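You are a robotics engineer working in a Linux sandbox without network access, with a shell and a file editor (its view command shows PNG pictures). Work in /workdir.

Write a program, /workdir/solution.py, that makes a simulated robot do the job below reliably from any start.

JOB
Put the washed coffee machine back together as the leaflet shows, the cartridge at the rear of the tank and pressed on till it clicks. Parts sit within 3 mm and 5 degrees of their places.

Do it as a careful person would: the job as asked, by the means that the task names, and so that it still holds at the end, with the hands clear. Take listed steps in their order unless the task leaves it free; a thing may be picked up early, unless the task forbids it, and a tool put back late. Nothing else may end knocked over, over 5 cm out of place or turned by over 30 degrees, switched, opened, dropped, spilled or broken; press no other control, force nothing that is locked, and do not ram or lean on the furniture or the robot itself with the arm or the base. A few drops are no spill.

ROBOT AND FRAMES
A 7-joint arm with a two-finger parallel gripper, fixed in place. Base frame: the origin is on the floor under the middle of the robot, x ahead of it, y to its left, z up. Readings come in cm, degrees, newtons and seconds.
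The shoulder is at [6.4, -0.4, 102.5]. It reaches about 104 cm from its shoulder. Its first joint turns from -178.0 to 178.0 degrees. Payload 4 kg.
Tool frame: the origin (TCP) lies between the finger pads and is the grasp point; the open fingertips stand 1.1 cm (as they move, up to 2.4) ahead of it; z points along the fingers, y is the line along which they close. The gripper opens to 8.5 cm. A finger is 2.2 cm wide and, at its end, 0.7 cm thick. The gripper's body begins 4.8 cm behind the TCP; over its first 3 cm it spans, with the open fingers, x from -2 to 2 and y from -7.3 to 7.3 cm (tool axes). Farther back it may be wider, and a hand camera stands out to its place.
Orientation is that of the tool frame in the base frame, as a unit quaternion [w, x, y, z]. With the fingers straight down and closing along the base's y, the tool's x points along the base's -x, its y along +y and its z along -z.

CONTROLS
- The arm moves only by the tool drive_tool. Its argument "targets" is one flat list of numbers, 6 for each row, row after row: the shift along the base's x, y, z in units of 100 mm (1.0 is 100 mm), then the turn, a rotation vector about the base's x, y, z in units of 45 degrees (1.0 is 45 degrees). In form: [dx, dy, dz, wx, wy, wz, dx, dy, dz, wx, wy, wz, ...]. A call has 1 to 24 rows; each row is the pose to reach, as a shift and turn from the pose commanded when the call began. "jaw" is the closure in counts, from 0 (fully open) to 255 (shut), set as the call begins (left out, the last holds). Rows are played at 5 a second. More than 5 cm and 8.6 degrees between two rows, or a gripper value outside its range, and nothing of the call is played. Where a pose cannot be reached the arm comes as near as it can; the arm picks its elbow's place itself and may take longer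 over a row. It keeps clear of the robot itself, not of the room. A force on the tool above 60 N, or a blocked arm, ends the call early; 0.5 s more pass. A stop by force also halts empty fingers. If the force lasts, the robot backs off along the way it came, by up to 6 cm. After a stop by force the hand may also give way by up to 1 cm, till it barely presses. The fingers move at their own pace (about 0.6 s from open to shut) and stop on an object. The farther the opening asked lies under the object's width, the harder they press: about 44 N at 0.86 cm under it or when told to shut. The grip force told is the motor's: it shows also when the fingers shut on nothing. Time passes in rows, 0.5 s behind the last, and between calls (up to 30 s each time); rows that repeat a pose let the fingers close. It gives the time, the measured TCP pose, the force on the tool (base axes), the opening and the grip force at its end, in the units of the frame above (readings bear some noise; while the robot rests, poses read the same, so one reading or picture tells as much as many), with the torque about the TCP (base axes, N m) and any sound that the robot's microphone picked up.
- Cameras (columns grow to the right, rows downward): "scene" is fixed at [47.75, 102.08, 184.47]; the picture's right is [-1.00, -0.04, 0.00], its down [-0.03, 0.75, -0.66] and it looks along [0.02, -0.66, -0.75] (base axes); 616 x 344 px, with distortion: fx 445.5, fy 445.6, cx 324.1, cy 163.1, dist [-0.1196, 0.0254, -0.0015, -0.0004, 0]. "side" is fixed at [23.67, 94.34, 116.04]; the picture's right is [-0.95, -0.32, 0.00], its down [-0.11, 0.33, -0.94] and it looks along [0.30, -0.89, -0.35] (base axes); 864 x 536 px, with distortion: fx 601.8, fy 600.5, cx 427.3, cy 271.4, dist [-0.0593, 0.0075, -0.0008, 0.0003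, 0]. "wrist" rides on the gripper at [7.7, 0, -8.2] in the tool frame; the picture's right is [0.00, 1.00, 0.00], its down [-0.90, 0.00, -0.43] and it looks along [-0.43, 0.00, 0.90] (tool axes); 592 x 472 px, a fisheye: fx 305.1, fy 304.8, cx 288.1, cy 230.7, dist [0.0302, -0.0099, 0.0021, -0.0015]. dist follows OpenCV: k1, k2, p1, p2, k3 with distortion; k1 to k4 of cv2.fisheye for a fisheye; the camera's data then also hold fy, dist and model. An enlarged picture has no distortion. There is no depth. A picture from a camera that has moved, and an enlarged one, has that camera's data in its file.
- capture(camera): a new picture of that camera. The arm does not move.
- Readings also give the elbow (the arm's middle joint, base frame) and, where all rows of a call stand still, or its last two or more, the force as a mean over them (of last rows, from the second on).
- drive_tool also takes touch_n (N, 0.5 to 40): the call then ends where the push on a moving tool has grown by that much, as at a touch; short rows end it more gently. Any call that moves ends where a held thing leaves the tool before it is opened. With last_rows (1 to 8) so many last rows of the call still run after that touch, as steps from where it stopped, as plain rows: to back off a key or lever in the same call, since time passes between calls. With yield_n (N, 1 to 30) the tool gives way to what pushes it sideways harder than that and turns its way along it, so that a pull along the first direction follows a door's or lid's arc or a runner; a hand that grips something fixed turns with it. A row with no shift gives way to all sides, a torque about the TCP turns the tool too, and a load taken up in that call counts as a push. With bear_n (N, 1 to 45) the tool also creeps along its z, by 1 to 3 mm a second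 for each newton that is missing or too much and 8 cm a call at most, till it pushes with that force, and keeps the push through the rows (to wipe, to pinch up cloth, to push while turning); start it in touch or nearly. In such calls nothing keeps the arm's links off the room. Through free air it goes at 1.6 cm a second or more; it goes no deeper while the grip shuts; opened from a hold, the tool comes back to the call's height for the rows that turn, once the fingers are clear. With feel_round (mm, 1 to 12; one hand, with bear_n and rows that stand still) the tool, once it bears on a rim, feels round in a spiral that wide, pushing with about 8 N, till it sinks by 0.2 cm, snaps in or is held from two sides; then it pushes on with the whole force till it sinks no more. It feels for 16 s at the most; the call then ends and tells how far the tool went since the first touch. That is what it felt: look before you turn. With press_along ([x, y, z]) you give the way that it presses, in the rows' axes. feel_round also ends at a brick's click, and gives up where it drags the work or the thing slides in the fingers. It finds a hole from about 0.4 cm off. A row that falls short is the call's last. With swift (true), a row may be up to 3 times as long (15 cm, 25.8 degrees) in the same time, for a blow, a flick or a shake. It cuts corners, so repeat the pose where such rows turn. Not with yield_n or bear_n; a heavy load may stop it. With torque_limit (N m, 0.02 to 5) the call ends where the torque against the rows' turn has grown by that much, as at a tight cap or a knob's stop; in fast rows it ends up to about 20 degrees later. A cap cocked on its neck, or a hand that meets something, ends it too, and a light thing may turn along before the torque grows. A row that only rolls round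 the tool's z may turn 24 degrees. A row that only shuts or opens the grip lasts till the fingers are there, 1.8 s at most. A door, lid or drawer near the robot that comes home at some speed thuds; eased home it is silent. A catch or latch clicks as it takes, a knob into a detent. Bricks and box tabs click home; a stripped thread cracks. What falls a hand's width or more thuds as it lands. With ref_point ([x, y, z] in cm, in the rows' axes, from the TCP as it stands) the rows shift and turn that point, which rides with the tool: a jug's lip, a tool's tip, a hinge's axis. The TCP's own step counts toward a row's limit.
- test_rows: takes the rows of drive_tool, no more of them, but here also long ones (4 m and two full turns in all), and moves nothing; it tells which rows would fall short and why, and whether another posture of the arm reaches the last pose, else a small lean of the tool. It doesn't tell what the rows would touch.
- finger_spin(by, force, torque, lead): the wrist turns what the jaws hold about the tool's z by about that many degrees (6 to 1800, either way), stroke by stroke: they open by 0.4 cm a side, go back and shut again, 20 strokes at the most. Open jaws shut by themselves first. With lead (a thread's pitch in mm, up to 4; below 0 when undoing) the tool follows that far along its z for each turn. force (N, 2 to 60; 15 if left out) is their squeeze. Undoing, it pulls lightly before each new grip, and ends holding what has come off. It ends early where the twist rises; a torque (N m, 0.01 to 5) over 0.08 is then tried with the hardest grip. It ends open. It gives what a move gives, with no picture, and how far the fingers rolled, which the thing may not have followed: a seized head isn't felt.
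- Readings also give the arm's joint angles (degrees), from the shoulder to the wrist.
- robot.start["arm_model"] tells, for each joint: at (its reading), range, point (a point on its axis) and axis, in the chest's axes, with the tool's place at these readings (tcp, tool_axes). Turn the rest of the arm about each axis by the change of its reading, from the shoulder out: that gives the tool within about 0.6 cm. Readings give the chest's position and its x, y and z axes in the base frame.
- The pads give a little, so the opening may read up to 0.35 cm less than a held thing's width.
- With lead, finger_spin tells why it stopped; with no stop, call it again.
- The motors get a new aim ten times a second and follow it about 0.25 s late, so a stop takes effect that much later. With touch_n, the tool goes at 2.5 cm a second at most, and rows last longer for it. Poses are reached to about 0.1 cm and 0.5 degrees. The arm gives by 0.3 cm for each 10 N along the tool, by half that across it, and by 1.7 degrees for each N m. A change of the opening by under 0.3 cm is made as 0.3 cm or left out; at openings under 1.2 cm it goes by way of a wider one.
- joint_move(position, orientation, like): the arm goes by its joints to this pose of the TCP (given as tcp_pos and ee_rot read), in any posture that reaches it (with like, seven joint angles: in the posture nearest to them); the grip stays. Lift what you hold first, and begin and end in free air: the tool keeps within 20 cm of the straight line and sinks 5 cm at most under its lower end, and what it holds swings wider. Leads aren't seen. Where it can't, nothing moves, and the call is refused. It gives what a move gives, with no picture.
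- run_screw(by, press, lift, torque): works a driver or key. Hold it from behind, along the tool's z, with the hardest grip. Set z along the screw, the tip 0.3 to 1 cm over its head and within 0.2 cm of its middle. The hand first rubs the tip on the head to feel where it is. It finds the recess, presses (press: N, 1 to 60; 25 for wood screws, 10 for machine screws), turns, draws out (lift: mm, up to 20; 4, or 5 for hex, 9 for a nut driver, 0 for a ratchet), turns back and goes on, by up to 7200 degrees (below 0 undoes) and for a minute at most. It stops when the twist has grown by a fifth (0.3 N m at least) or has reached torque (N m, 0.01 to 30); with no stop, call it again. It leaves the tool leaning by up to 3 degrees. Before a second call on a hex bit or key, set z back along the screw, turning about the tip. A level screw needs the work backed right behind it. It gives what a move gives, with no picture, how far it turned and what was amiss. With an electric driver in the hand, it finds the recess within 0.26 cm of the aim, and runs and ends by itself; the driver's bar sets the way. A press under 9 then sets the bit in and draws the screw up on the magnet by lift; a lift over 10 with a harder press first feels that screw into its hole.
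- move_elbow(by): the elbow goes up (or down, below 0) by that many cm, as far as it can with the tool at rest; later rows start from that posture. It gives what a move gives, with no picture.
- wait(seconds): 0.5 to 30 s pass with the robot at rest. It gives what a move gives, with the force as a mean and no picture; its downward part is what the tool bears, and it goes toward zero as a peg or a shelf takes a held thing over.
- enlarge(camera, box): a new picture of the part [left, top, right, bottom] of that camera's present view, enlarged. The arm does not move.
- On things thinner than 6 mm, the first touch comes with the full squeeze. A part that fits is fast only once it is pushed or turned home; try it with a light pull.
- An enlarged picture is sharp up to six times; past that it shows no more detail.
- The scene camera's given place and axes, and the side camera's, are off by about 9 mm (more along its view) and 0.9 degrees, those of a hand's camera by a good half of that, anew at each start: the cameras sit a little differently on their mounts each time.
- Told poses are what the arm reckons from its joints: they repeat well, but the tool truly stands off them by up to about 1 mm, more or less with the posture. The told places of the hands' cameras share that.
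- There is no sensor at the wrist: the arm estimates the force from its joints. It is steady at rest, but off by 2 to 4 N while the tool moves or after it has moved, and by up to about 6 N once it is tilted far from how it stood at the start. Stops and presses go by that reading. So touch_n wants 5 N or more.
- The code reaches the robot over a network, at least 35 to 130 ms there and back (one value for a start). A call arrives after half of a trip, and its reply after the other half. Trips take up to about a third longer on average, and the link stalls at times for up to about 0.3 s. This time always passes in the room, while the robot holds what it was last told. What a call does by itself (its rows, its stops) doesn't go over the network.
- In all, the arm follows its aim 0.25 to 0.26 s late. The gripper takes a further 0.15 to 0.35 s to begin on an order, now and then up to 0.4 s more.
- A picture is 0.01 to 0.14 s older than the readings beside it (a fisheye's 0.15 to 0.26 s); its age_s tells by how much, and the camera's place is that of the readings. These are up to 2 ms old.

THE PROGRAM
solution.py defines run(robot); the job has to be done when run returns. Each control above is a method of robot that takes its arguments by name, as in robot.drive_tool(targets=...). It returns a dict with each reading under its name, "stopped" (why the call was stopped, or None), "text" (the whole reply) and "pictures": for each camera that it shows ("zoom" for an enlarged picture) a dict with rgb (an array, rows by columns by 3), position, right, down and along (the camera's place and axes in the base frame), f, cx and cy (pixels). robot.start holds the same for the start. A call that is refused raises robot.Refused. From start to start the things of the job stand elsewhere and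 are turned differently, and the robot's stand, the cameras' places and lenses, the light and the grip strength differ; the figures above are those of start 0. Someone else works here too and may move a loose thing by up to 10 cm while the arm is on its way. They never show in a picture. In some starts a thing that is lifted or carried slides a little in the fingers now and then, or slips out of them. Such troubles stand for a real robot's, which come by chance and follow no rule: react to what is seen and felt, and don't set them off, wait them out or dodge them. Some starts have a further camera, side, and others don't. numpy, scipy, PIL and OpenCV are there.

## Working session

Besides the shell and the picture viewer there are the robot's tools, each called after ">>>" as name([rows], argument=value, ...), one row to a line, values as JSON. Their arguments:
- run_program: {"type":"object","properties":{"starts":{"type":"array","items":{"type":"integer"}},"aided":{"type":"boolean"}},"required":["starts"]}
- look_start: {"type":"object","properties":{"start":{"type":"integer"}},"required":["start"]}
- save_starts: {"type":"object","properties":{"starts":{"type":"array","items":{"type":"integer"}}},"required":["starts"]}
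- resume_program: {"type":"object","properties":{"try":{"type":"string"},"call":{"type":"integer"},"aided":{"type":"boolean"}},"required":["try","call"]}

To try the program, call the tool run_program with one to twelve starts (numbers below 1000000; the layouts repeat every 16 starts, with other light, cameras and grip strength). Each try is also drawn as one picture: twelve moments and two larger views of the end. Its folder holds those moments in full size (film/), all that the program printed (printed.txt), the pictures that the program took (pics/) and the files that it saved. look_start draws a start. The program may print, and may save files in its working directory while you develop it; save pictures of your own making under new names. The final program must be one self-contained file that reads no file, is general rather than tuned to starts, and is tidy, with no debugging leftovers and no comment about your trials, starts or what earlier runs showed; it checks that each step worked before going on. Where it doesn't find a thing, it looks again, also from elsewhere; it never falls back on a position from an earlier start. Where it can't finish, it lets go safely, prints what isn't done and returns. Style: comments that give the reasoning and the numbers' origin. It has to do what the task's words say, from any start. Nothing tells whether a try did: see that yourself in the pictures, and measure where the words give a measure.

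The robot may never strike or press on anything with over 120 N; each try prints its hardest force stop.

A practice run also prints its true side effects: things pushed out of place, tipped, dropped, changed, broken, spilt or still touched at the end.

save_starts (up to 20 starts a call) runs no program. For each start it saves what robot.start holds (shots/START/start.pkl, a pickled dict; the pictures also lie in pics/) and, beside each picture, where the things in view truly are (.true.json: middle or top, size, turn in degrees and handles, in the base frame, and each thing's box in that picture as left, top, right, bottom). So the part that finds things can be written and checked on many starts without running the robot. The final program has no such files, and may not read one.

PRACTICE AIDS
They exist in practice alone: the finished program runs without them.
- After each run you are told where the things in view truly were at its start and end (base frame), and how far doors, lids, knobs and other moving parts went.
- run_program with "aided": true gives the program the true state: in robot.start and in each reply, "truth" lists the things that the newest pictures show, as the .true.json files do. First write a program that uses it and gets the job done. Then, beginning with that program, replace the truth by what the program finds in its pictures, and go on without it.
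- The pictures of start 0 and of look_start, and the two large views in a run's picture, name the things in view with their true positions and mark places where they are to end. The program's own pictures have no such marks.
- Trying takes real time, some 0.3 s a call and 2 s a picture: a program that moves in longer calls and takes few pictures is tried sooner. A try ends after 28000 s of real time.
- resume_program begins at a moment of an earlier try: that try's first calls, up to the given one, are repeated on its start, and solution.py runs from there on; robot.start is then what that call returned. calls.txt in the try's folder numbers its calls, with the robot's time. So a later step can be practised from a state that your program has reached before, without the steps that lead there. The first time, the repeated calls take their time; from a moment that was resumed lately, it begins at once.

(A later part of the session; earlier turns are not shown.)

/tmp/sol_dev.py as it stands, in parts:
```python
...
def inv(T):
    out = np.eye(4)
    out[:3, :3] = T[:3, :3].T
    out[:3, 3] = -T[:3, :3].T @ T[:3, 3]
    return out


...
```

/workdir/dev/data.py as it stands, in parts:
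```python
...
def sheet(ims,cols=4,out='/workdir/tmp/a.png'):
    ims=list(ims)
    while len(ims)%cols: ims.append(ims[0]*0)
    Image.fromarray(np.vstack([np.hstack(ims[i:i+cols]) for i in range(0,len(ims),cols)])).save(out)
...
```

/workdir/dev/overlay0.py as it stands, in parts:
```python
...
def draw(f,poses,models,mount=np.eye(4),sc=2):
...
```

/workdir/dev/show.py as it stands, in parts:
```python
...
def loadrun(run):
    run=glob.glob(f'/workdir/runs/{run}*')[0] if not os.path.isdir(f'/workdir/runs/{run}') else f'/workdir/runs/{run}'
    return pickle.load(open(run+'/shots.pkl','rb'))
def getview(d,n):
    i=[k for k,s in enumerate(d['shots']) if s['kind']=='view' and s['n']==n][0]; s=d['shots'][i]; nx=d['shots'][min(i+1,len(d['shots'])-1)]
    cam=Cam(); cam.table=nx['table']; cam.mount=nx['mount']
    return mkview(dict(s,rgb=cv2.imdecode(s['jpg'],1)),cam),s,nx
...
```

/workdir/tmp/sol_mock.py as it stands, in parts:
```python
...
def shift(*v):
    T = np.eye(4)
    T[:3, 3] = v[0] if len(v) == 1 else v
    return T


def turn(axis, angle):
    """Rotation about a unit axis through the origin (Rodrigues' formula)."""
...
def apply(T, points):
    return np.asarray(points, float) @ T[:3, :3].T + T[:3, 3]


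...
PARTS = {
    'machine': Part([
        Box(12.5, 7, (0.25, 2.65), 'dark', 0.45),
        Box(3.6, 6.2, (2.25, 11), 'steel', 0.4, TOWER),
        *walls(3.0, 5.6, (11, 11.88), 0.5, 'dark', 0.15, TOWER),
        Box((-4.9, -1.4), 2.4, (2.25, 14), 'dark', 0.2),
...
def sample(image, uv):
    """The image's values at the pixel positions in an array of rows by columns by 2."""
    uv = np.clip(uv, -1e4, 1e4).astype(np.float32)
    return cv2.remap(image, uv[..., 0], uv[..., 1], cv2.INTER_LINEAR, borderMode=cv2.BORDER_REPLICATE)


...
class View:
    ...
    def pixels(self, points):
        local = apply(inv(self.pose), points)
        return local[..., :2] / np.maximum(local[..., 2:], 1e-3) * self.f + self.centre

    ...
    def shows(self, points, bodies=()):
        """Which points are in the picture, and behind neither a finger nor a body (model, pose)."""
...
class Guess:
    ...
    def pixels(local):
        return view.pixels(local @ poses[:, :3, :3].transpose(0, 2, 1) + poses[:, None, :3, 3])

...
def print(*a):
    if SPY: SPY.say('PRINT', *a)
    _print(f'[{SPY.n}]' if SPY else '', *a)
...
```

```bash
cd /workdir; grep -n -i -A16 "'tank':\|def tank\|TANK" src/b_parts.py | head -90; cat dev/show.py; sed -n 1,40p dev/t_lineup.py
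```

```text
95:    'tank': Part(
96-        [*walls(2.65, 5.25, (0, 10), 0.25, 'teal', 0.12), Box(2.7, 5.3, (0.01, 0.35), 'teal'),
97-         Lathe([(0.65, 0.35), (1.05, 0.35), (1.05, 2.5), (0.8, 2.5), (0.65, 2.35)], 'dark'),
98-         rod(0.6, 0.35, 1.2, 'white', 0.12, shift(0, 3.2, 0))],
99-        downs=(-Z, X, -X, Y, -Y, Z), seat=(-8.5, 0, 11), depth=0.9, play=(0.1, 0, 1), mark='white',
100-        sites=[Site((0, 0, 9.2), X, 5.8)]
101-        + [Site((0, y, z), X, 5.8, 1.0) for y in (-3.5, 3.5) for z in (9.2, 5, 1.5)]
102-        + [Site((0, y, 9.2), Y, 0.25, 2.5) for y in (-5.375, 5.375)]
103-        + [Site((x, 0, 9.2), X, 0.25, 2.5) for x in (-2.775, 2.775)]),
104-    'cartridge': Part(
105-        [Lathe([(0, 0), (1.3, 0), (1.3, 4.87), (1.11, 5.06), (0, 5.06)], 'white'),
106-         Lathe([(0, 5.06), (0.65, 5.06), (0.65, 8.6), (0.55, 8.7), (0, 8.7)], 'blue')],
107:        downs=(X, -Z), steady=2, turns=0, seat=(-8.5, 3.2, 11.35), carrier='tank', depth=9.7, play=(0.03, 5, 0),
108-        sites=[Site((0, 0, 8.1), Y, 1.3), Site((0, 0, 6.8), Y, 1.3, 0.5),
109-               Site((0, 0, 4.2), Y, 2.6), Site((0, 0, 2.8), Y, 2.6)]),
110-    'pipe': Part(
111-        [rod(0.6, 0, 11.7, 'steel', 0.15)],
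112:        downs=(X, -Z), turns=0, seat=(-8.5, 0, 11.35), carrier='tank', depth=9.7, rim=2.15, play=(0.05, 3, 0),
113-        sites=[Site((0, 0, 11), Y, 1.2), Site((0, 0, 8.5), Y, 1.2, 0.5), Site((0, 0, 6), Y, 1.2, 0.5)]),
114:    'tank lid': Part(
115-        [Box(2.9, 5.5, (0.55, 0.83), 'dark'), Box(2.52, 5.13, (0, 0.55), 'dark'),
116-         ring(0.73, 1.0, 0.55, 0.831, 'dark')]
117-        + [Box(0.58, (s * 2.23, s * 4.58), (0.6, 2.44), 'dark', 0.16) for s in (-1, 1)],
118:        downs=(-Z, Z, (0.57, 0, 0.82)), turns=2, seat=(-8.5, 0, 20.45), carrier='tank', guide='pipe',
119-        depth=2.7, rim=0.55, play=(0.13, 0, 1.5), loose=True,
120-        sites=[Site((0, 3.4, 2.0), X, 1.16), Site((0, 3.4, 2.0), Y, 2.35, 1.0),
121-               Site((0, 3.5, 0.69), X, 5.8, 3.0), Site((2.3, 0, 0.41), Z, 0.83, 3.0)]),
122-    'jug': Part(
123-        [Lathe([(0, 0), (4.6, 0), (4.6, 5.16), (3.7, 7.15), (0, 7.15)], 'glass'),
124-         ring(3.63, 3.73, 7.19, 7.96, 'dark'), Box((3.7, 4.28), 0.58, (6.84, 7.87), 'dark')]
125-        + [rod(0.58, 0, np.linalg.norm(np.subtract(b, a)), 'dark', 0, along(a, b))
126-           for a, b in zip(JUG_HANDLE, JUG_HANDLE[1:])],
127-        downs=(-Z, Z, (0.52, 0.85, 0), (0.52, -0.85, 0)), seat=(5, 0, 2.65), depth=1.0, rim=0.45,
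128-        play=(0.15, 0, 5),
129-        sites=[Site((0, 0, 7.65), radial(a), 7.46, abs(a - 90) / 100) for a in range(30, 151, 15)]
130-        + [Site((6.9, 0, 6.9), Y, 1.16, 3.0), Site((7.6, 0, 4), Y, 1.16, 3.0)]),
131-    'jug lid': Part(
132-        [Lathe([(0.56, 0), (3.09, 0), (3.09, 0.75), (3.8, 0.75), (3.8, 1.1), (1.6, 1.1), (1.6, 2.2),
133-                (0.72, 2.2), (0.56, 2.04)], 'dark')],
134-        downs=(-Z, Z, (0.45, 0, 0.89)), turns=0, seat=(5, 0, 9.9), depth=0.8, play=(0.4, 0, 0),
--
191:ORDER = ['tank', 'cartridge', 'pipe', 'tank lid', 'jug', 'jug lid', 'tube', 'bracket', 'basket', 'mesh',
192-         'basket lid', 'scoop', 'outlet arm']
193-
194-# The table's top is 120 x 70 cm. Its frame lies in the middle of the top, y away from the robot.
195-TABLE_HALF = np.array([60.0, 35.0])
196-TABLE_HEIGHT = 74.0
197-TABLE_TOP = Model([Box(*TABLE_HALF, (-0.01, 0))])
198-
199-
200-# ----------------------------------------------------------------------------------------
201-# The hand, in the tool's frame: the gripper's linkage, its body, the camera and the wrist.
202-# ----------------------------------------------------------------------------------------
203-FULL_OPENING = 8.5
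204-
205-
206-def fingertip(opening):
207-    """How far the fingertips stand ahead of the TCP: they swing on links of 5.75 cm."""
"""show.py RUN n1 n2 ... : views (by call number) with the scene as believed just after them"""
from data import *
import argparse
ap=argparse.ArgumentParser(); ap.add_argument('run'); ap.add_argument('n',nargs='+'); ap.add_argument('-c',type=int,default=3); ap.add_argument('-s',type=int,default=500); ap.add_argument('-b',action='store_true'); ap.add_argument('-p',action='store_true')
def loadrun(run):
    run=glob.glob(f'/workdir/runs/{run}*')[0] if not os.path.isdir(f'/workdir/runs/{run}') else f'/workdir/runs/{run}'
    return pickle.load(open(run+'/shots.pkl','rb'))
def getview(d,n):
    i=[k for k,s in enumerate(d['shots']) if s['kind']=='view' and s['n']==n][0]; s=d['shots'][i]; nx=d['shots'][min(i+1,len(d['shots'])-1)]
    cam=Cam(); cam.table=nx['table']; cam.mount=nx['mount']
    return mkview(dict(s,rgb=cv2.imdecode(s['jpg'],1)),cam),s,nx
def bodies_of(st,tool):
    b=[(PARTS[k].model,p) for k,p in st['poses'].items()]
    if st['held']: b.append((PARTS[st['held']].model,tool@inv(st['grip'])))
    return b
if __name__=='__main__':
    a=ap.parse_args(); d=loadrun(a.run); ns=[]
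    for x in a.n:
        if '-' in x: lo,hi=map(int,x.split('-')); ns+=[s['n'] for s in d['shots'] if s['kind']=='view' and lo<=s['n']<=hi]
        else: ns.append(int(x))
    ims=[]
    for n in ns:
        v,s,nx=getview(d,n); st=s if a.b or nx['held']!=s['held'] else nx
        b=[x for x in bodies_of(st,v.tool) if v.nears(x)]
        im=draw(v,[] if a.p else b,size=a.s); cv2.putText(im,str(n),(5,20),0,.6,(255,255,0),2); ims.append(im)
    sheet(ims,min(a.c,len(ims)))
"""relative error (held part vs machine) at line-ups, with variants of the machine's z give"""
from t_route import *
import re
def job_of(d,s):
    r=R(); r.start=d['start']; job=Job(r); job.scene.poses={k:frame(p[:3,3],*p[:3,:3].T) for k,p in s['poses'].items()}; job.scene.bases=dict(s['bases']); job.scene.table[:]=s['table']; job.camera.mount=s['mount']
    job.held,job.grip,job.width,job.lost=s['held'],s['grip'],s['width'],dict(s['lost']); vars(job).update(s['extra'])
    job.arm.pose,job.arm.angles,job.arm.opening=s['tool'],s['angles'],s['opening']; return job
if __name__=='__main__':
  rows=[]
  for run in sorted(glob.glob('/workdir/runs/01[67]_*')+glob.glob('/workdir/runs/02*')):
    if not os.path.exists(run+'/shots.pkl'): continue
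    d=pickle.load(open(run+'/shots.pkl','rb')); L=open(run+'/log.txt').read().split('\n')
    ns=[int(L[i+1].split('view')[1]) for i,l in enumerate(L) if '> line_up' in l and 'view' in L[i+1] and any('refit machine' in x for x in L[i:i+30])]
    for n in ns:
        v,s,nx=getview(d,n)
        if not s['held'] or 'coffee machine' not in s['fresh']: continue
        T={TRUTH_NAMES.get(k):t for k,t in s['things'].items() if k in s['fresh']}
        if s['held'] not in T: continue
        job=job_of(d,s); v.camera=job.camera; name=s['held']
        if np.linalg.norm((job.in_hand()[0][1]-job.seat(name))[:2,3])>1.5: continue
        job.grip=nx['grip'] if nx['held']==name else s['grip']
        model,pose=job.in_hand()[0]; eh=apply(pose,model.middle)-T[name]['centre']
        M=shift(T['machine']['centre'])@turn(Z,T['machine']['yaw'])@shift(-PARTS['machine'].model.middle-[0,0.2,-0.125])
        out=[]
        for gz,gt in ((0,0),(0.02,0),(0.1,0),(0.1,0.3)):
            g=job.guess('machine',loose=0.5); g.give[2]=gz; g.give[3:5]=gt
            g=refine([v],g,job.others('machine'),0.35)
            em=apply(g.pose,PARTS[name].seat[:3,3]+model.middle)-apply(M,PARTS[name].seat[:3,3]+model.middle)
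            out.append(eh-em)
        slant=angle_between(v.pose[:3,2],-Z)
        rows.append((slant,name,run.split('/')[-1],n,np.array(out)))
  pickle.dump(rows,open('/workdir/tmp/lineup.pkl','wb'))
  for lo,hi in ((0,25),(25,40),(40,55),(55,70),(70,120)):
    E=np.array([r[4] for r in rows if lo<=r[0]<hi])
    if len(E): print(lo,hi,len(E),'xy rms',np.sqrt((E[...,:2]**2).sum(-1).mean(0)),'p90',np.percentile(np.linalg.norm(E[...,:2],axis=-1),90,axis=0),'z',E[...,2].mean(0),E[...,2].std(0))
```

```bash
cd /workdir/dev; cat > t_mouth0.py <<'E'
from show import *
ims=[]
for run,n in (('037_start1160',72),('037_start1162',74),('037_start1165',74),('037_start1156',74)):
    d=loadrun(run); ns=[s['n'] for s in d['shots'] if s['kind']=='view' and n-14<=s['n']<=n+10]; print(run,ns)
    for k in ns[-6:][:6]:
        v,s,nx=getview(d,k); im=draw(v,[],size=330); cv2.putText(im,f'{run[-4:]} {k}',(5,20),0,.6,(255,255,0),2); ims.append(im)
    ims+= [ims[-1]*0]*(6-len(ns[-6:]))
sheet(ims,6)
E
python3 t_mouth0.py; cd ..; W=200 ./lg 037_start1154 45 150 'fit |view' | head -70
```

```text
037_start1160 [66, 69, 72, 75, 78, 81]
037_start1162 [67, 70, 74, 77, 80, 83]
037_start1165 [67, 70, 74, 77, 80, 83]
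037_start1156 [68, 71, 74, 79, 82]
[ 46 95.9] . drive 10 {'touch_n': 7.0} [70.63 16.6 84.72] F [ 0.9 -1.3 2.1] w 1.25 q [ -6 49 -5 96 -88 36 132] 
[ 47 97.8] . drive 5 {'jaw': 255} [70.62 16.59 84.71] F [ 0.9 -1.44 2.11] w 0.27 q [ -6 49 -5 96 -88 36 132] 
[ 48 99.2] . drive 4 [70.58 16.58 85.92] F [ 1.8 -1.2 1.2] w 0.27 q [ -5 48 -4 96 -86 36 129] 
[ 49 99.2] > refit_held
[ 49 99.2] < refit_held True tank: d[-0.03 -0.09 0.03] yaw -0.1 tilt 0.2/0 (0.0s)
[ 49 99.2] < take tank: d[-0.03 -0.09 0.03] yaw -0.1 tilt 0.2/0; machine: d[ 0.01 0.01 -0. ] yaw -0.4 tilt 0.0/0 (1.7s)
[ 49 99.2] > put tank
[ 49 99.2] > next_step
[ 49 99.2] PRINT TUMBLE mouth 12, away from robot is -14
[ 49 99.2] < next_step t[8 c0.1] grips [-1. -5.4 9.16]a90w0.3/c0.0 (0.0s)
[ 49 99.2] > travel
[ 50 102.5] . drive 5 [ 70.6 16.6 101.31] F [ 1.8 -1.8 1.1] w 0.27 q [ 0 33 4 88 -66 46 99] 
[ 51 104.7] . drive 3 [ 70.61 16.56 107.31] F [ 2.2 -0.5 1.2] w 0.27 q [ 1 30 6 83 -60 51 88] 
[ 52 106.5] . joint 0 [ 71.26 10.01 107.25] F [ 0.9 -0.9 0.9] w 0.27 q [ -8 35 0 68 -43 65 74] 
[ 53 108.0] . joint 0 [ 71.82 3.43 107.21] F [1.3 0.7 0. ] w 0.27 q [-11 40 0 53 -30 77 58] 
[ 54 110.7] . joint 0 [ 72.83 -10.08 106.98] F [1.4 0.6 0.6] w 0.27 q [-10 53 3 19 -6 100 22] 
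[ 57 120.4] . drive 8 {'touch_n': 12.0} [ 75.44 -10.46 85.71] F [ 1.9 -0.7 1.9] w 0.27 q [-10 58 -1 47 -2 67 23] 
[ 57 120.4] > line_up tank
[ 58 120.4] > refit_held
[ 58 120.4] < refit_held True tank: d[-0.04 -0.03 0.03] yaw 0.4 tilt 42.0/42 (0.0s)
[ 58 120.4] < line_up None tank: d[-0.04 -0.03 0.03] yaw 0.4 tilt 42.0/42; machine: d[-0.07 -0.08 -0. ] yaw -0.6 tilt 0.0/0 (0.1s)
[ 59 121.7] . drive 3 [ 75.56 -10.53 85.61] F [ 1.4 -0.7 0.7] w 0.27 q [-11 58 -1 47 -3 66 23] 
[ 59 121.7] > lower tank
[ 60 123.0] . drive 4 {'touch_n': 7.0} [ 75.57 -10.55 84.94] F [0.8 0.3 1.4] w 0.27 q [-10 59 -1 47 -3 66 23] 
[ 61 125.4] . drive 9 {'touch_n': 7.0} [ 75.54 -10.47 84.43] F [ 1.7 -0.7 1.6] w 0.27 q [-10 60 -1 46 -3 67 23] TOUCH@9
[ 61 125.4] < lower 0 (0.0s)
[ 61 125.4] > let_go
[ 62 127.3] . drive 5 {'jaw': 213} [ 75.54 -10.47 84.43] F [ 1.75 -0.73 1.33] w 1.41 q [-10 60 -1 46 -3 67 23] 
[ 63 129.7] . drive 9 [ 74.81 -10.7 90.4 ] F [ 0.6 -0.2 1.8] w 1.41 q [-10 56 -1 43 -2 74 23] 
[ 63 129.7] < put tank: d[ 0.06 -0.05 -1.3 ] yaw 1.0 tilt 42.0/42; machine: d[-0.07 -0.08 -0. ] yaw -0.6 tilt 0.0/0 (2.9s)
[ 63 129.7] > travel
[ 64 130.7] . drive 2 [ 74.84 -10.68 94.09] F [ 0.5 -0.6 1.4] w 1.41 q [-10 55 -1 38 -2 80 22] 
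[ 65 132.3] . joint 0 [ 67.72 -15.3 110.32] F [ 1.3 0.6 -0.1] w 1.41 q [-14 39 0 41 -1 89 4] 
[ 66 134.9] . drive 5 {'jaw': 0} [ 67.72 -15.35 110.4 ] F [ 0.97 0.41 -0.13] w 8.51 q [-14 39 0 41 -1 89 4] 
[ 67 135.6] . drive 1 {'touch_n': 12.0} [ 67.83 -15.3 110.39] F [ 0.9 0.2 -0.4] w 8.51 q [-14 39 0 40 -1 89 4] 
[ 68 135.6] > find_in_holder tank
[ 68 135.6] < find_in_holder False tank: d[ 0.06 -0.05 0. ] yaw 0.0 tilt 42.0/43 (0.0s)
[ 68 135.6] > find tank
[ 68 135.6] < find True tank: d[-1.52 -0.14 -0.1 ] yaw 179.9 tilt 90.0/43 (0.4s)
[ 68 135.6] > travel
[ 69 139.7] . joint 0 [60.68 -8.14 97.89] F [ 1.6 -0.5 1.8] w 8.51 q [ 6 22 1 105 49 36 12] 
[ 70 140.5] . drive 1 {'touch_n': 12.0} [60.68 -8.14 97.89] F [ 1.5 -1. 2. ] w 8.51 q [ 6 22 1 105 49 36 12] 
[ 71 140.5] > travel
[ 72 144.0] . joint 0 [ 53.56 -10.98 92.22] F [1.7 0.5 1.6] w 8.51 q [-16 22 -2 107 -3 35 7] 
[ 73 147.4] . joint 0 [ 57.33 -18.29 97.43] F [ 2.1 -0.2 3.4] w 8.51 q [-36 21 -1 109 -56 33 4] 
[ 74 148.2] . drive 1 {'touch_n': 12.0} [ 57.43 -18.25 97.3 ] F [2.1 0. 3.3] w 8.51 q [-36 21 -1 109 -56 33 5] 
[ 75 148.2] > find tank
[ 75 148.2] < find False tank: d[-1.52 -0.14 -0.1 ] yaw 179.9 tilt 90.0/43 (1.0s)
[ 75 148.2] > find tank
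[ 75 148.2] < find True tank: d[-1.52 -0.16 -0.1 ] yaw 179.9 tilt 90.0/43 (0.3s)
[ 75 148.2] > travel
[ 76 153.1] . joint 0 [ 53.58 -10.88 92.17] F [ 1.8 -0.7 2.4] w 8.51 q [-14 22 0 107 -3 35 8] 
[ 77 156.4] . joint 0 [60.68 -8.19 97.88] F [ 1.4 -1.4 1.3] w 8.51 q [ 7 22 2 105 48 36 13] 
[ 78 157.2] . drive 1 {'touch_n': 12.0} [60.66 -8.18 97.87] F [ 1.4 -0.9 1.3] w 8.51 q [ 8 22 2 105 49 36 12] 
[ 79 157.2] > travel
[ 80 160.8] . joint 0 [ 53.55 -10.99 92.19] F [1.1 0.1 1.2] w 8.51 q [-14 22 1 107 -4 35 8] 
[ 81 164.1] . joint 0 [ 57.4 -18.34 97.4 ] F [2.4 0. 2.1] w 8.51 q [-35 21 0 109 -56 34 4] 
[ 82 164.9] . drive 1 {'touch_n': 12.0} [ 57.35 -18.22 97.35] F [ 2.2 -0.6 1.5] w 8.51 q [-36 21 -1 110 -57 33 6] 
[ 83 164.9] > find tank
[ 83 164.9] < find False tank: d[-1.52 -0.16 -0.1 ] yaw 179.9 tilt 90.0/43 (0.9s)
[ 83 164.9] > find tank
[ 83 164.9] < find False (0.7s)
[ 83 164.9] > travel
[ 84 167.8] . joint 0 [ 52.23 -22.11 101.18] F [ 1.6 -1. 2.3] w 8.51 q [-44 16 0 109 -51 43 5] 
[ 85 168.6] . drive 1 {'touch_n': 12.0} [ 52.15 -22.02 101.04] F [ 2. -1.3 2.5] w 8.51 q [-44 16 0 109 -50 43 4] 
[ 86 168.6] > travel
[ 87 171.8] . joint 0 [50.21 -9.76 95.42] F [2.5 0.2 1.3] w 8.51 q [-13 17 0 106 -2 45 7] 
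[ 88 174.9] . joint 0 [ 58.41 -1.33 101.66] F [ 1.8 -1.1 0.9] w 8.51 q [ 15 18 -1 103 46 47 9] 
[ 89 175.7] . drive 1 {'touch_n': 12.0} [ 58.38 -1.32 101.62] F [ 1.7 -0.5 0.7] w 8.51 q [ 15 18 -1 103 46 47 9] 
[ 90 175.7] > find_in_holder tank
```

View /workdir/tmp/a.png

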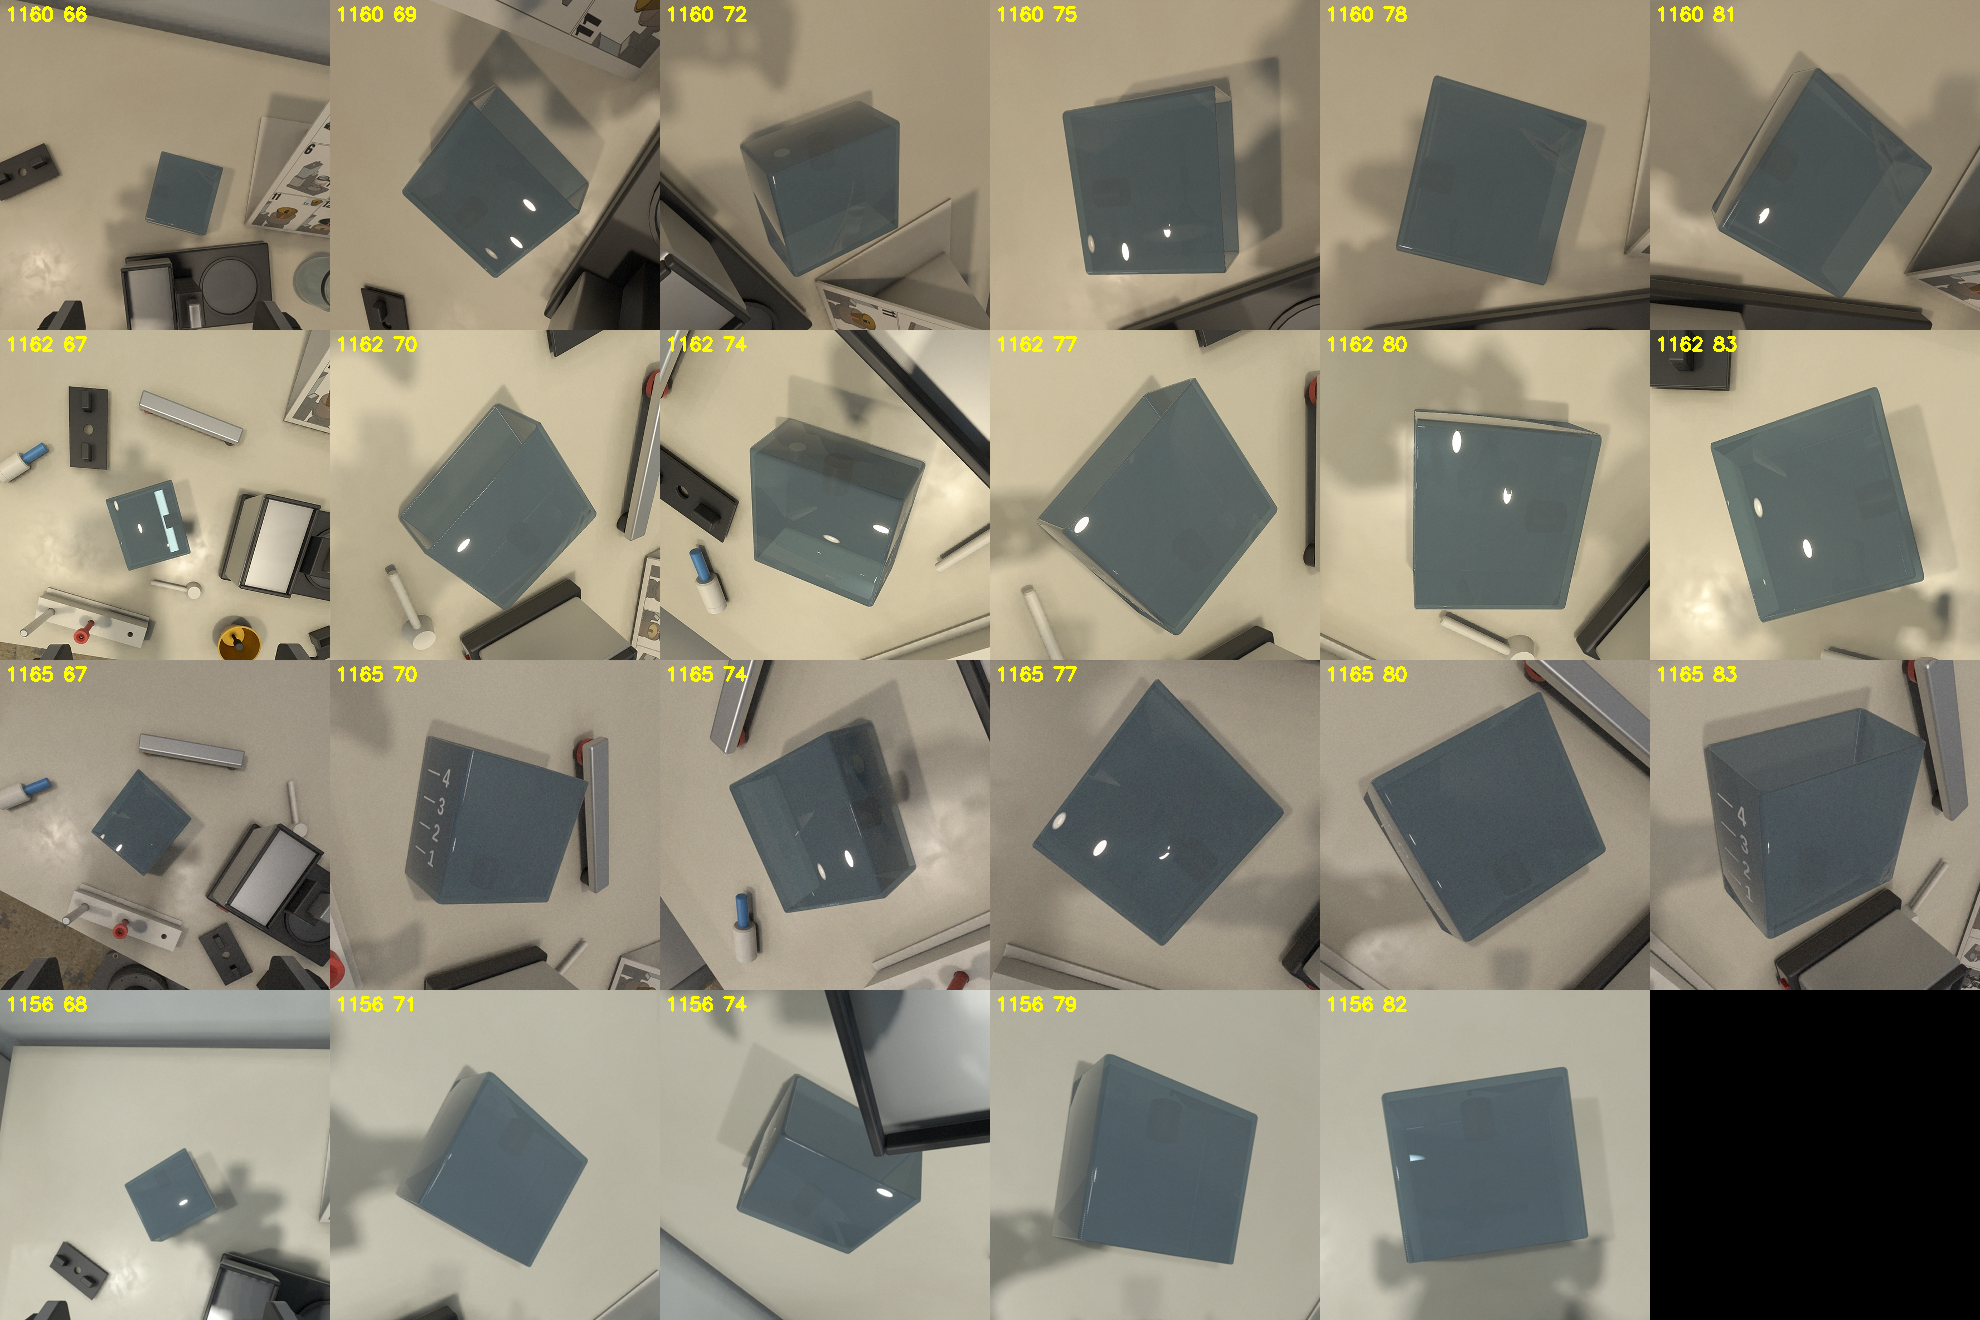

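```bash
cd /workdir/dev; cat > t_mouth.py <<'E'
from show import *
import re
np.set_printoptions(suppress=True,precision=3,linewidth=200)
model=PARTS['tank'].model; flip=shift(model.middle)@turn(X,180)@shift(-model.middle)
x,y=np.meshgrid(np.linspace(-2.2,2.2,7),np.linspace(-4.5,4.5,13)); rect=np.stack([x.ravel(),y.ravel(),0*x.ravel()+10],1)
for run in ('037_start1160','037_start1162','037_start1165','037_start1156','037_start1161','037_start1164'):
    d=loadrun(run); L=open(f'/workdir/runs/{run}/printed.txt').read()
    takes=[(int(a),float(b),float(c)) for a,b,c in re.findall(r'\[(\d+)\] TAKE tilt 90 believed mouth (-?\d+), true (-?\d+)',L)]
    for n,b,t in takes[:3]:
        sign=np.cos(np.radians(b-t)); views=[s['n'] for s in d['shots'] if s['kind']=='view' and n-5<=s['n']<=n+9]
        st=[s for s in d['shots'] if s['kind']=='state' and s['n']==n and s['what']=='take'][0]
        pose=st['poses']['tank'] if sign>0 else st['poses']['tank']@flip
        for k in views:
            v,s,nx=getview(d,k); out=[]
            eye=apply(inv(pose),v.pose[:3,3])
            for end in (pose,pose@flip):
                sp=apply(end,rect); sp=sp[v.shows(sp)]
                out.append(np.median(sample(v.tone,v.pixels(sp)[None])[0],0) if len(sp) else np.full(3,np.nan))
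            mid=np.median(sample(v.tone,v.pixels(apply(pose,(rect-10*Z)*0.3+5*Z))[None])[0],0)
            print(run[-4:],k,f'{sign:.1f} eye z {eye[2]-5:.0f} y {eye[1]:.0f}','mouth-floor',out[0]-out[1],'mouth-mid',out[0]-mid,'floor-mid',out[1]-mid)
E
python3 t_mouth.py
```

```text
1160 69 -1.0 eye z 17 y -1 mouth-floor [ 0.063  0.026 -0.03 ] mouth-mid [ 0.086  0.04  -0.041] floor-mid [ 0.023  0.013 -0.012]
1160 72 -1.0 eye z -18 y 12 mouth-floor [ 0.036 -0.106  0.068] mouth-mid [ 0.09   0.025 -0.039] floor-mid [ 0.054  0.132 -0.107]
1160 75 -1.0 eye z 10 y -1 mouth-floor [ 0.009  0.023 -0.019] mouth-mid [ 0.058  0.032 -0.035] floor-mid [ 0.048  0.009 -0.016]
1160 78 -1.0 eye z -2 y 4 mouth-floor [ 0.003 -0.027  0.023] mouth-mid [ 0.095  0.004 -0.027] floor-mid [ 0.092  0.03  -0.05 ]
1160 81 -1.0 eye z -10 y 0 mouth-floor [-0.209 -0.158  0.125] mouth-mid [ 0.084  0.017 -0.037] floor-mid [ 0.293  0.175 -0.162]
1160 97 -1.0 eye z -21 y -4 mouth-floor [ 0.116 -0.071  0.014] mouth-mid [ 0.071  0.012 -0.031] floor-mid [-0.045  0.082 -0.045]
1160 101 -1.0 eye z 17 y 14 mouth-floor [ 0.051  0.037 -0.026] mouth-mid [ 0.063  0.05  -0.046] floor-mid [ 0.012  0.013 -0.02 ]
1160 104 -1.0 eye z -3 y 4 mouth-floor [-0.045 -0.031  0.026] mouth-mid [ 0.079  0.019 -0.019] floor-mid [ 0.124  0.05  -0.045]
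1160 107 -1.0 eye z 8 y 6 mouth-floor [-0.001  0.035 -0.018] mouth-mid [ 0.065  0.048 -0.043] floor-mid [ 0.067  0.013 -0.025]
1160 110 -1.0 eye z -2 y -5 mouth-floor [-0.03  -0.022  0.026] mouth-mid [ 0.051  0.    -0.009] floor-mid [ 0.081  0.023 -0.035]
1160 113 -1.0 eye z -15 y -5 mouth-floor [ 0.045 -0.078  0.02 ] mouth-mid [ 0.087  0.018 -0.039] floor-mid [ 0.042  0.096 -0.059]
1160 114 -1.0 eye z -15 y -5 mouth-floor [ 0.047 -0.082  0.023] mouth-mid [ 0.079  0.017 -0.04 ] floor-mid [ 0.032  0.098 -0.063]
1160 116 -1.0 eye z -15 y -5 mouth-floor [ 0.124 -0.05   0.003] mouth-mid [ 0.089  0.022 -0.036] floor-mid [-0.036  0.072 -0.039]
1160 118 -1.0 eye z -12 y -5 mouth-floor [ 0.078 -0.098  0.049] mouth-mid [ 0.08   0.015 -0.031] floor-mid [ 0.001  0.113 -0.08 ]
1160 125 -1.0 eye z -3 y 4 mouth-floor [-0.027 -0.024  0.023] mouth-mid [ 0.07   0.018 -0.017] floor-mid [ 0.098  0.042 -0.04 ]
1162 70 -1.0 eye z 20 y 2 mouth-floor [ 0.072  0.038 -0.043] mouth-mid [ 0.052  0.038 -0.041] floor-mid [-0.02  -0.     0.002]
1162 74 -1.0 eye z -18 y 8 mouth-floor [ 0.378 -0.093  0.029] mouth-mid [ 0.16  -0.008 -0.026] floor-mid [-0.218  0.085 -0.055]
1162 77 -1.0 eye z 11 y 8 mouth-floor [ 0.102  0.042 -0.051] mouth-mid [ 0.079  0.055 -0.064] floor-mid [-0.023  0.012 -0.013]
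1162 80 -1.0 eye z 6 y -8 mouth-floor [ 0.408  0.128 -0.105] mouth-mid [ 0.36   0.125 -0.109] floor-mid [-0.049 -0.003 -0.004]
1162 83 -1.0 eye z -2 y 4 mouth-floor [ 0.12  -0.018 -0.009] mouth-mid [ 0.15  -0.011 -0.021] floor-mid [ 0.03   0.007 -0.012]
1162 103 -1.0 eye z 18 y 10 mouth-floor [ 0.072  0.027 -0.043] mouth-mid [ 0.062  0.048 -0.053] floor-mid [-0.01   0.021 -0.011]
1162 107 -1.0 eye z -17 y 11 mouth-floor [ 0.396 -0.097  0.043] mouth-mid [ 0.166 -0.009 -0.026] floor-mid [-0.23   0.087 -0.069]
1162 110 -1.0 eye z 5 y -8 mouth-floor [ 0.324  0.106 -0.086] mouth-mid [ 0.294  0.106 -0.094] floor-mid [-0.03   0.    -0.008]
1162 113 -1.0 eye z -2 y 4 mouth-floor [ 0.139 -0.014 -0.005] mouth-mid [ 0.155 -0.012 -0.018] floor-mid [ 0.017  0.002 -0.013]
1162 116 -1.0 eye z 9 y 4 mouth-floor [ 0.144  0.047 -0.055] mouth-mid [ 0.124  0.047 -0.055] floor-mid [-0.021  0.     0.   ]
1162 144 -1.0 eye z 19 y -8 mouth-floor [ 0.08   0.029 -0.041] mouth-mid [ 0.067  0.049 -0.05 ] floor-mid [-0.013  0.021 -0.008]
1162 148 -1.0 eye z -16 y -12 mouth-floor [ 0.349 -0.109  0.05 ] mouth-mid [ 0.174 -0.006 -0.026] floor-mid [-0.176  0.104 -0.077]
1162 151 -1.0 eye z -5 y -0 mouth-floor [ 0.244 -0.049 -0.004] mouth-mid [ 0.15  -0.019 -0.018] floor-mid [-0.094  0.029 -0.014]
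1162 154 -1.0 eye z 3 y -4 mouth-floor [ 0.074  0.003 -0.015] mouth-mid [-0.725  0.039 -0.018] floor-mid [-0.799  0.036 -0.003]
1162 157 -1.0 eye z 4 y 9 mouth-floor [ 0.184  0.015 -0.022] mouth-mid [ 0.157  0.017 -0.03 ] floor-mid [-0.026  0.003 -0.009]
1165 70 -1.0 eye z 6 y -19 mouth-floor [ 0.155  0.107 -0.09 ] mouth-mid [ 0.12   0.11  -0.105] floor-mid [-0.035  0.003 -0.015]
1165 74 -1.0 eye z -19 y 3 mouth-floor [ 0.34  -0.078  0.024] mouth-mid [ 0.129 -0.011 -0.027] floor-mid [-0.211  0.068 -0.051]
1165 77 -1.0 eye z 4 y 1 mouth-floor [ 0.082  0.013 -0.03 ] mouth-mid [ 0.106  0.023 -0.04 ] floor-mid [ 0.024  0.01  -0.01 ]
1165 80 -1.0 eye z 2 y -10 mouth-floor [ 0.083 -0.001 -0.016] mouth-mid [ 0.077 -0.003 -0.036] floor-mid [-0.006 -0.001 -0.02 ]
1165 83 -1.0 eye z 15 y -14 mouth-floor [ 0.115  0.035 -0.037] mouth-mid [ 0.091  0.051 -0.051] floor-mid [-0.023  0.016 -0.015]
1165 105 -1.0 eye z -19 y 5 mouth-floor [ 0.265 -0.096  0.046] mouth-mid [ 0.116 -0.006 -0.027] floor-mid [-0.149  0.09  -0.073]
1165 109 -1.0 eye z 3 y -20 mouth-floor [ 0.096  0.017 -0.025] mouth-mid [ 0.073  0.016 -0.04 ] floor-mid [-0.023 -0.001 -0.015]
1165 112 -1.0 eye z 4 y 0 mouth-floor [ 0.075  0.018 -0.025] mouth-mid [ 0.101  0.019 -0.04 ] floor-mid [ 0.026  0.001 -0.016]
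1165 115 -1.0 eye z 1 y -10 mouth-floor [ 0.081 -0.006 -0.013] mouth-mid [ 0.068 -0.001 -0.033] floor-mid [-0.013  0.005 -0.019]
1165 118 -1.0 eye z -7 y 6 mouth-floor [-0.068 -0.174  0.112] mouth-mid [ 0.105 -0.015 -0.02 ] floor-mid [ 0.173  0.159 -0.133]
1165 138 -1.0 eye z -18 y 7 mouth-floor [ 0.2   -0.107  0.052] mouth-mid [ 0.107 -0.008 -0.023] floor-mid [-0.093  0.099 -0.075]
1165 142 -1.0 eye z 1 y -20 mouth-floor [ 0.083  0.012 -0.009] mouth-mid [ 0.064  0.006 -0.034] floor-mid [-0.019 -0.006 -0.024]
1165 145 -1.0 eye z 4 y -0 mouth-floor [ 0.086  0.037 -0.034] mouth-mid [ 0.117  0.036 -0.05 ] floor-mid [ 0.03  -0.001 -0.016]
1165 148 -1.0 eye z 0 y -10 mouth-floor [ 0.081  0.    -0.008] mouth-mid [ 0.078  0.004 -0.032] floor-mid [-0.004  0.003 -0.024]
1165 151 -1.0 eye z -6 y 7 mouth-floor [-0.11  -0.179  0.112] mouth-mid [ 0.102 -0.015 -0.022] floor-mid [ 0.211  0.164 -0.134]
1156 71 1.0 eye z 6 y 15 mouth-floor [ 0.249  0.123 -0.113] mouth-mid [ 0.315  0.147 -0.14 ] floor-mid [ 0.065  0.024 -0.027]
1156 74 1.0 eye z 23 y -9 mouth-floor [-0.007  0.03  -0.038] mouth-mid [ 0.003  0.042 -0.046] floor-mid [ 0.01   0.012 -0.008]
1156 79 1.0 eye z 5 y 13 mouth-floor [ 0.515  0.167 -0.145] mouth-mid [ 0.566  0.189 -0.173] floor-mid [ 0.051  0.023 -0.028]
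1156 82 1.0 eye z 5 y 1 mouth-floor [-0.042  0.129 -0.116] mouth-mid [ 0.018  0.144 -0.128] floor-mid [ 0.061  0.015 -0.012]
1161 72 1.0 eye z 21 y 2 mouth-floor [ 0.067  0.038 -0.042] mouth-mid [ 0.053  0.039 -0.046] floor-mid [-0.015  0.001 -0.004]
1161 76 1.0 eye z -11 y 17 mouth-floor [-0.271 -0.152  0.129] mouth-mid [ 0.033 -0.001 -0.023] floor-mid [ 0.304  0.151 -0.152]
1161 79 1.0 eye z -10 y 15 mouth-floor [-0.241 -0.155  0.128] mouth-mid [ 0.033 -0.002 -0.022] floor-mid [ 0.273  0.153 -0.151]
1161 83 1.0 eye z 0 y 5 mouth-floor [-0.001 -0.022  0.02 ] mouth-mid [ 0.052  0.012 -0.017] floor-mid [ 0.052  0.034 -0.037]
1164 68 1.0 eye z 17 y 11 mouth-floor [-0.027  0.027 -0.031] mouth-mid [-0.008  0.046 -0.043] floor-mid [ 0.019  0.019 -0.012]
1164 71 1.0 eye z 1 y -16 mouth-floor [ 0.186 -0.035 -0.002] mouth-mid [ 0.04  -0.086  0.02 ] floor-mid [-0.146 -0.051  0.022]
1164 74 1.0 eye z 8 y 5 mouth-floor [ 0.104  0.041 -0.048] mouth-mid [ 0.093  0.041 -0.051] floor-mid [-0.011 -0.    -0.004]
1164 77 1.0 eye z 5 y -2 mouth-floor [ 0.203  0.122 -0.097] mouth-mid [ 0.252  0.127 -0.107] floor-mid [ 0.05   0.006 -0.011]
1164 80 1.0 eye z 15 y 10 mouth-floor [-0.023  0.025 -0.032] mouth-mid [-0.005  0.045 -0.045] floor-mid [ 0.018  0.02  -0.013]
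1164 95 0.9 eye z 17 y 18 mouth-floor [-0.038  0.009 -0.02 ] mouth-mid [ 0.005  0.043 -0.043] floor-mid [ 0.043  0.034 -0.023]
1164 98 0.9 eye z 5 y -15 mouth-floor [ 0.45   0.134 -0.095] mouth-mid [ 0.389  0.1   -0.088] floor-mid [-0.062 -0.034  0.007]
1164 101 0.9 eye z 5 y -1 mouth-floor [ 0.152  0.127 -0.103] mouth-mid [ 0.221  0.133 -0.118] floor-mid [ 0.069  0.006 -0.015]
1164 104 0.9 eye z 10 y 10 mouth-floor [ 0.05   0.028 -0.038] mouth-mid [ 0.087  0.045 -0.052] floor-mid [ 0.036  0.017 -0.014]
1164 107 0.9 eye z 10 y -9 mouth-floor [ 0.015  0.035 -0.035] mouth-mid [ 0.025  0.042 -0.043] floor-mid [ 0.01   0.008 -0.008]
```

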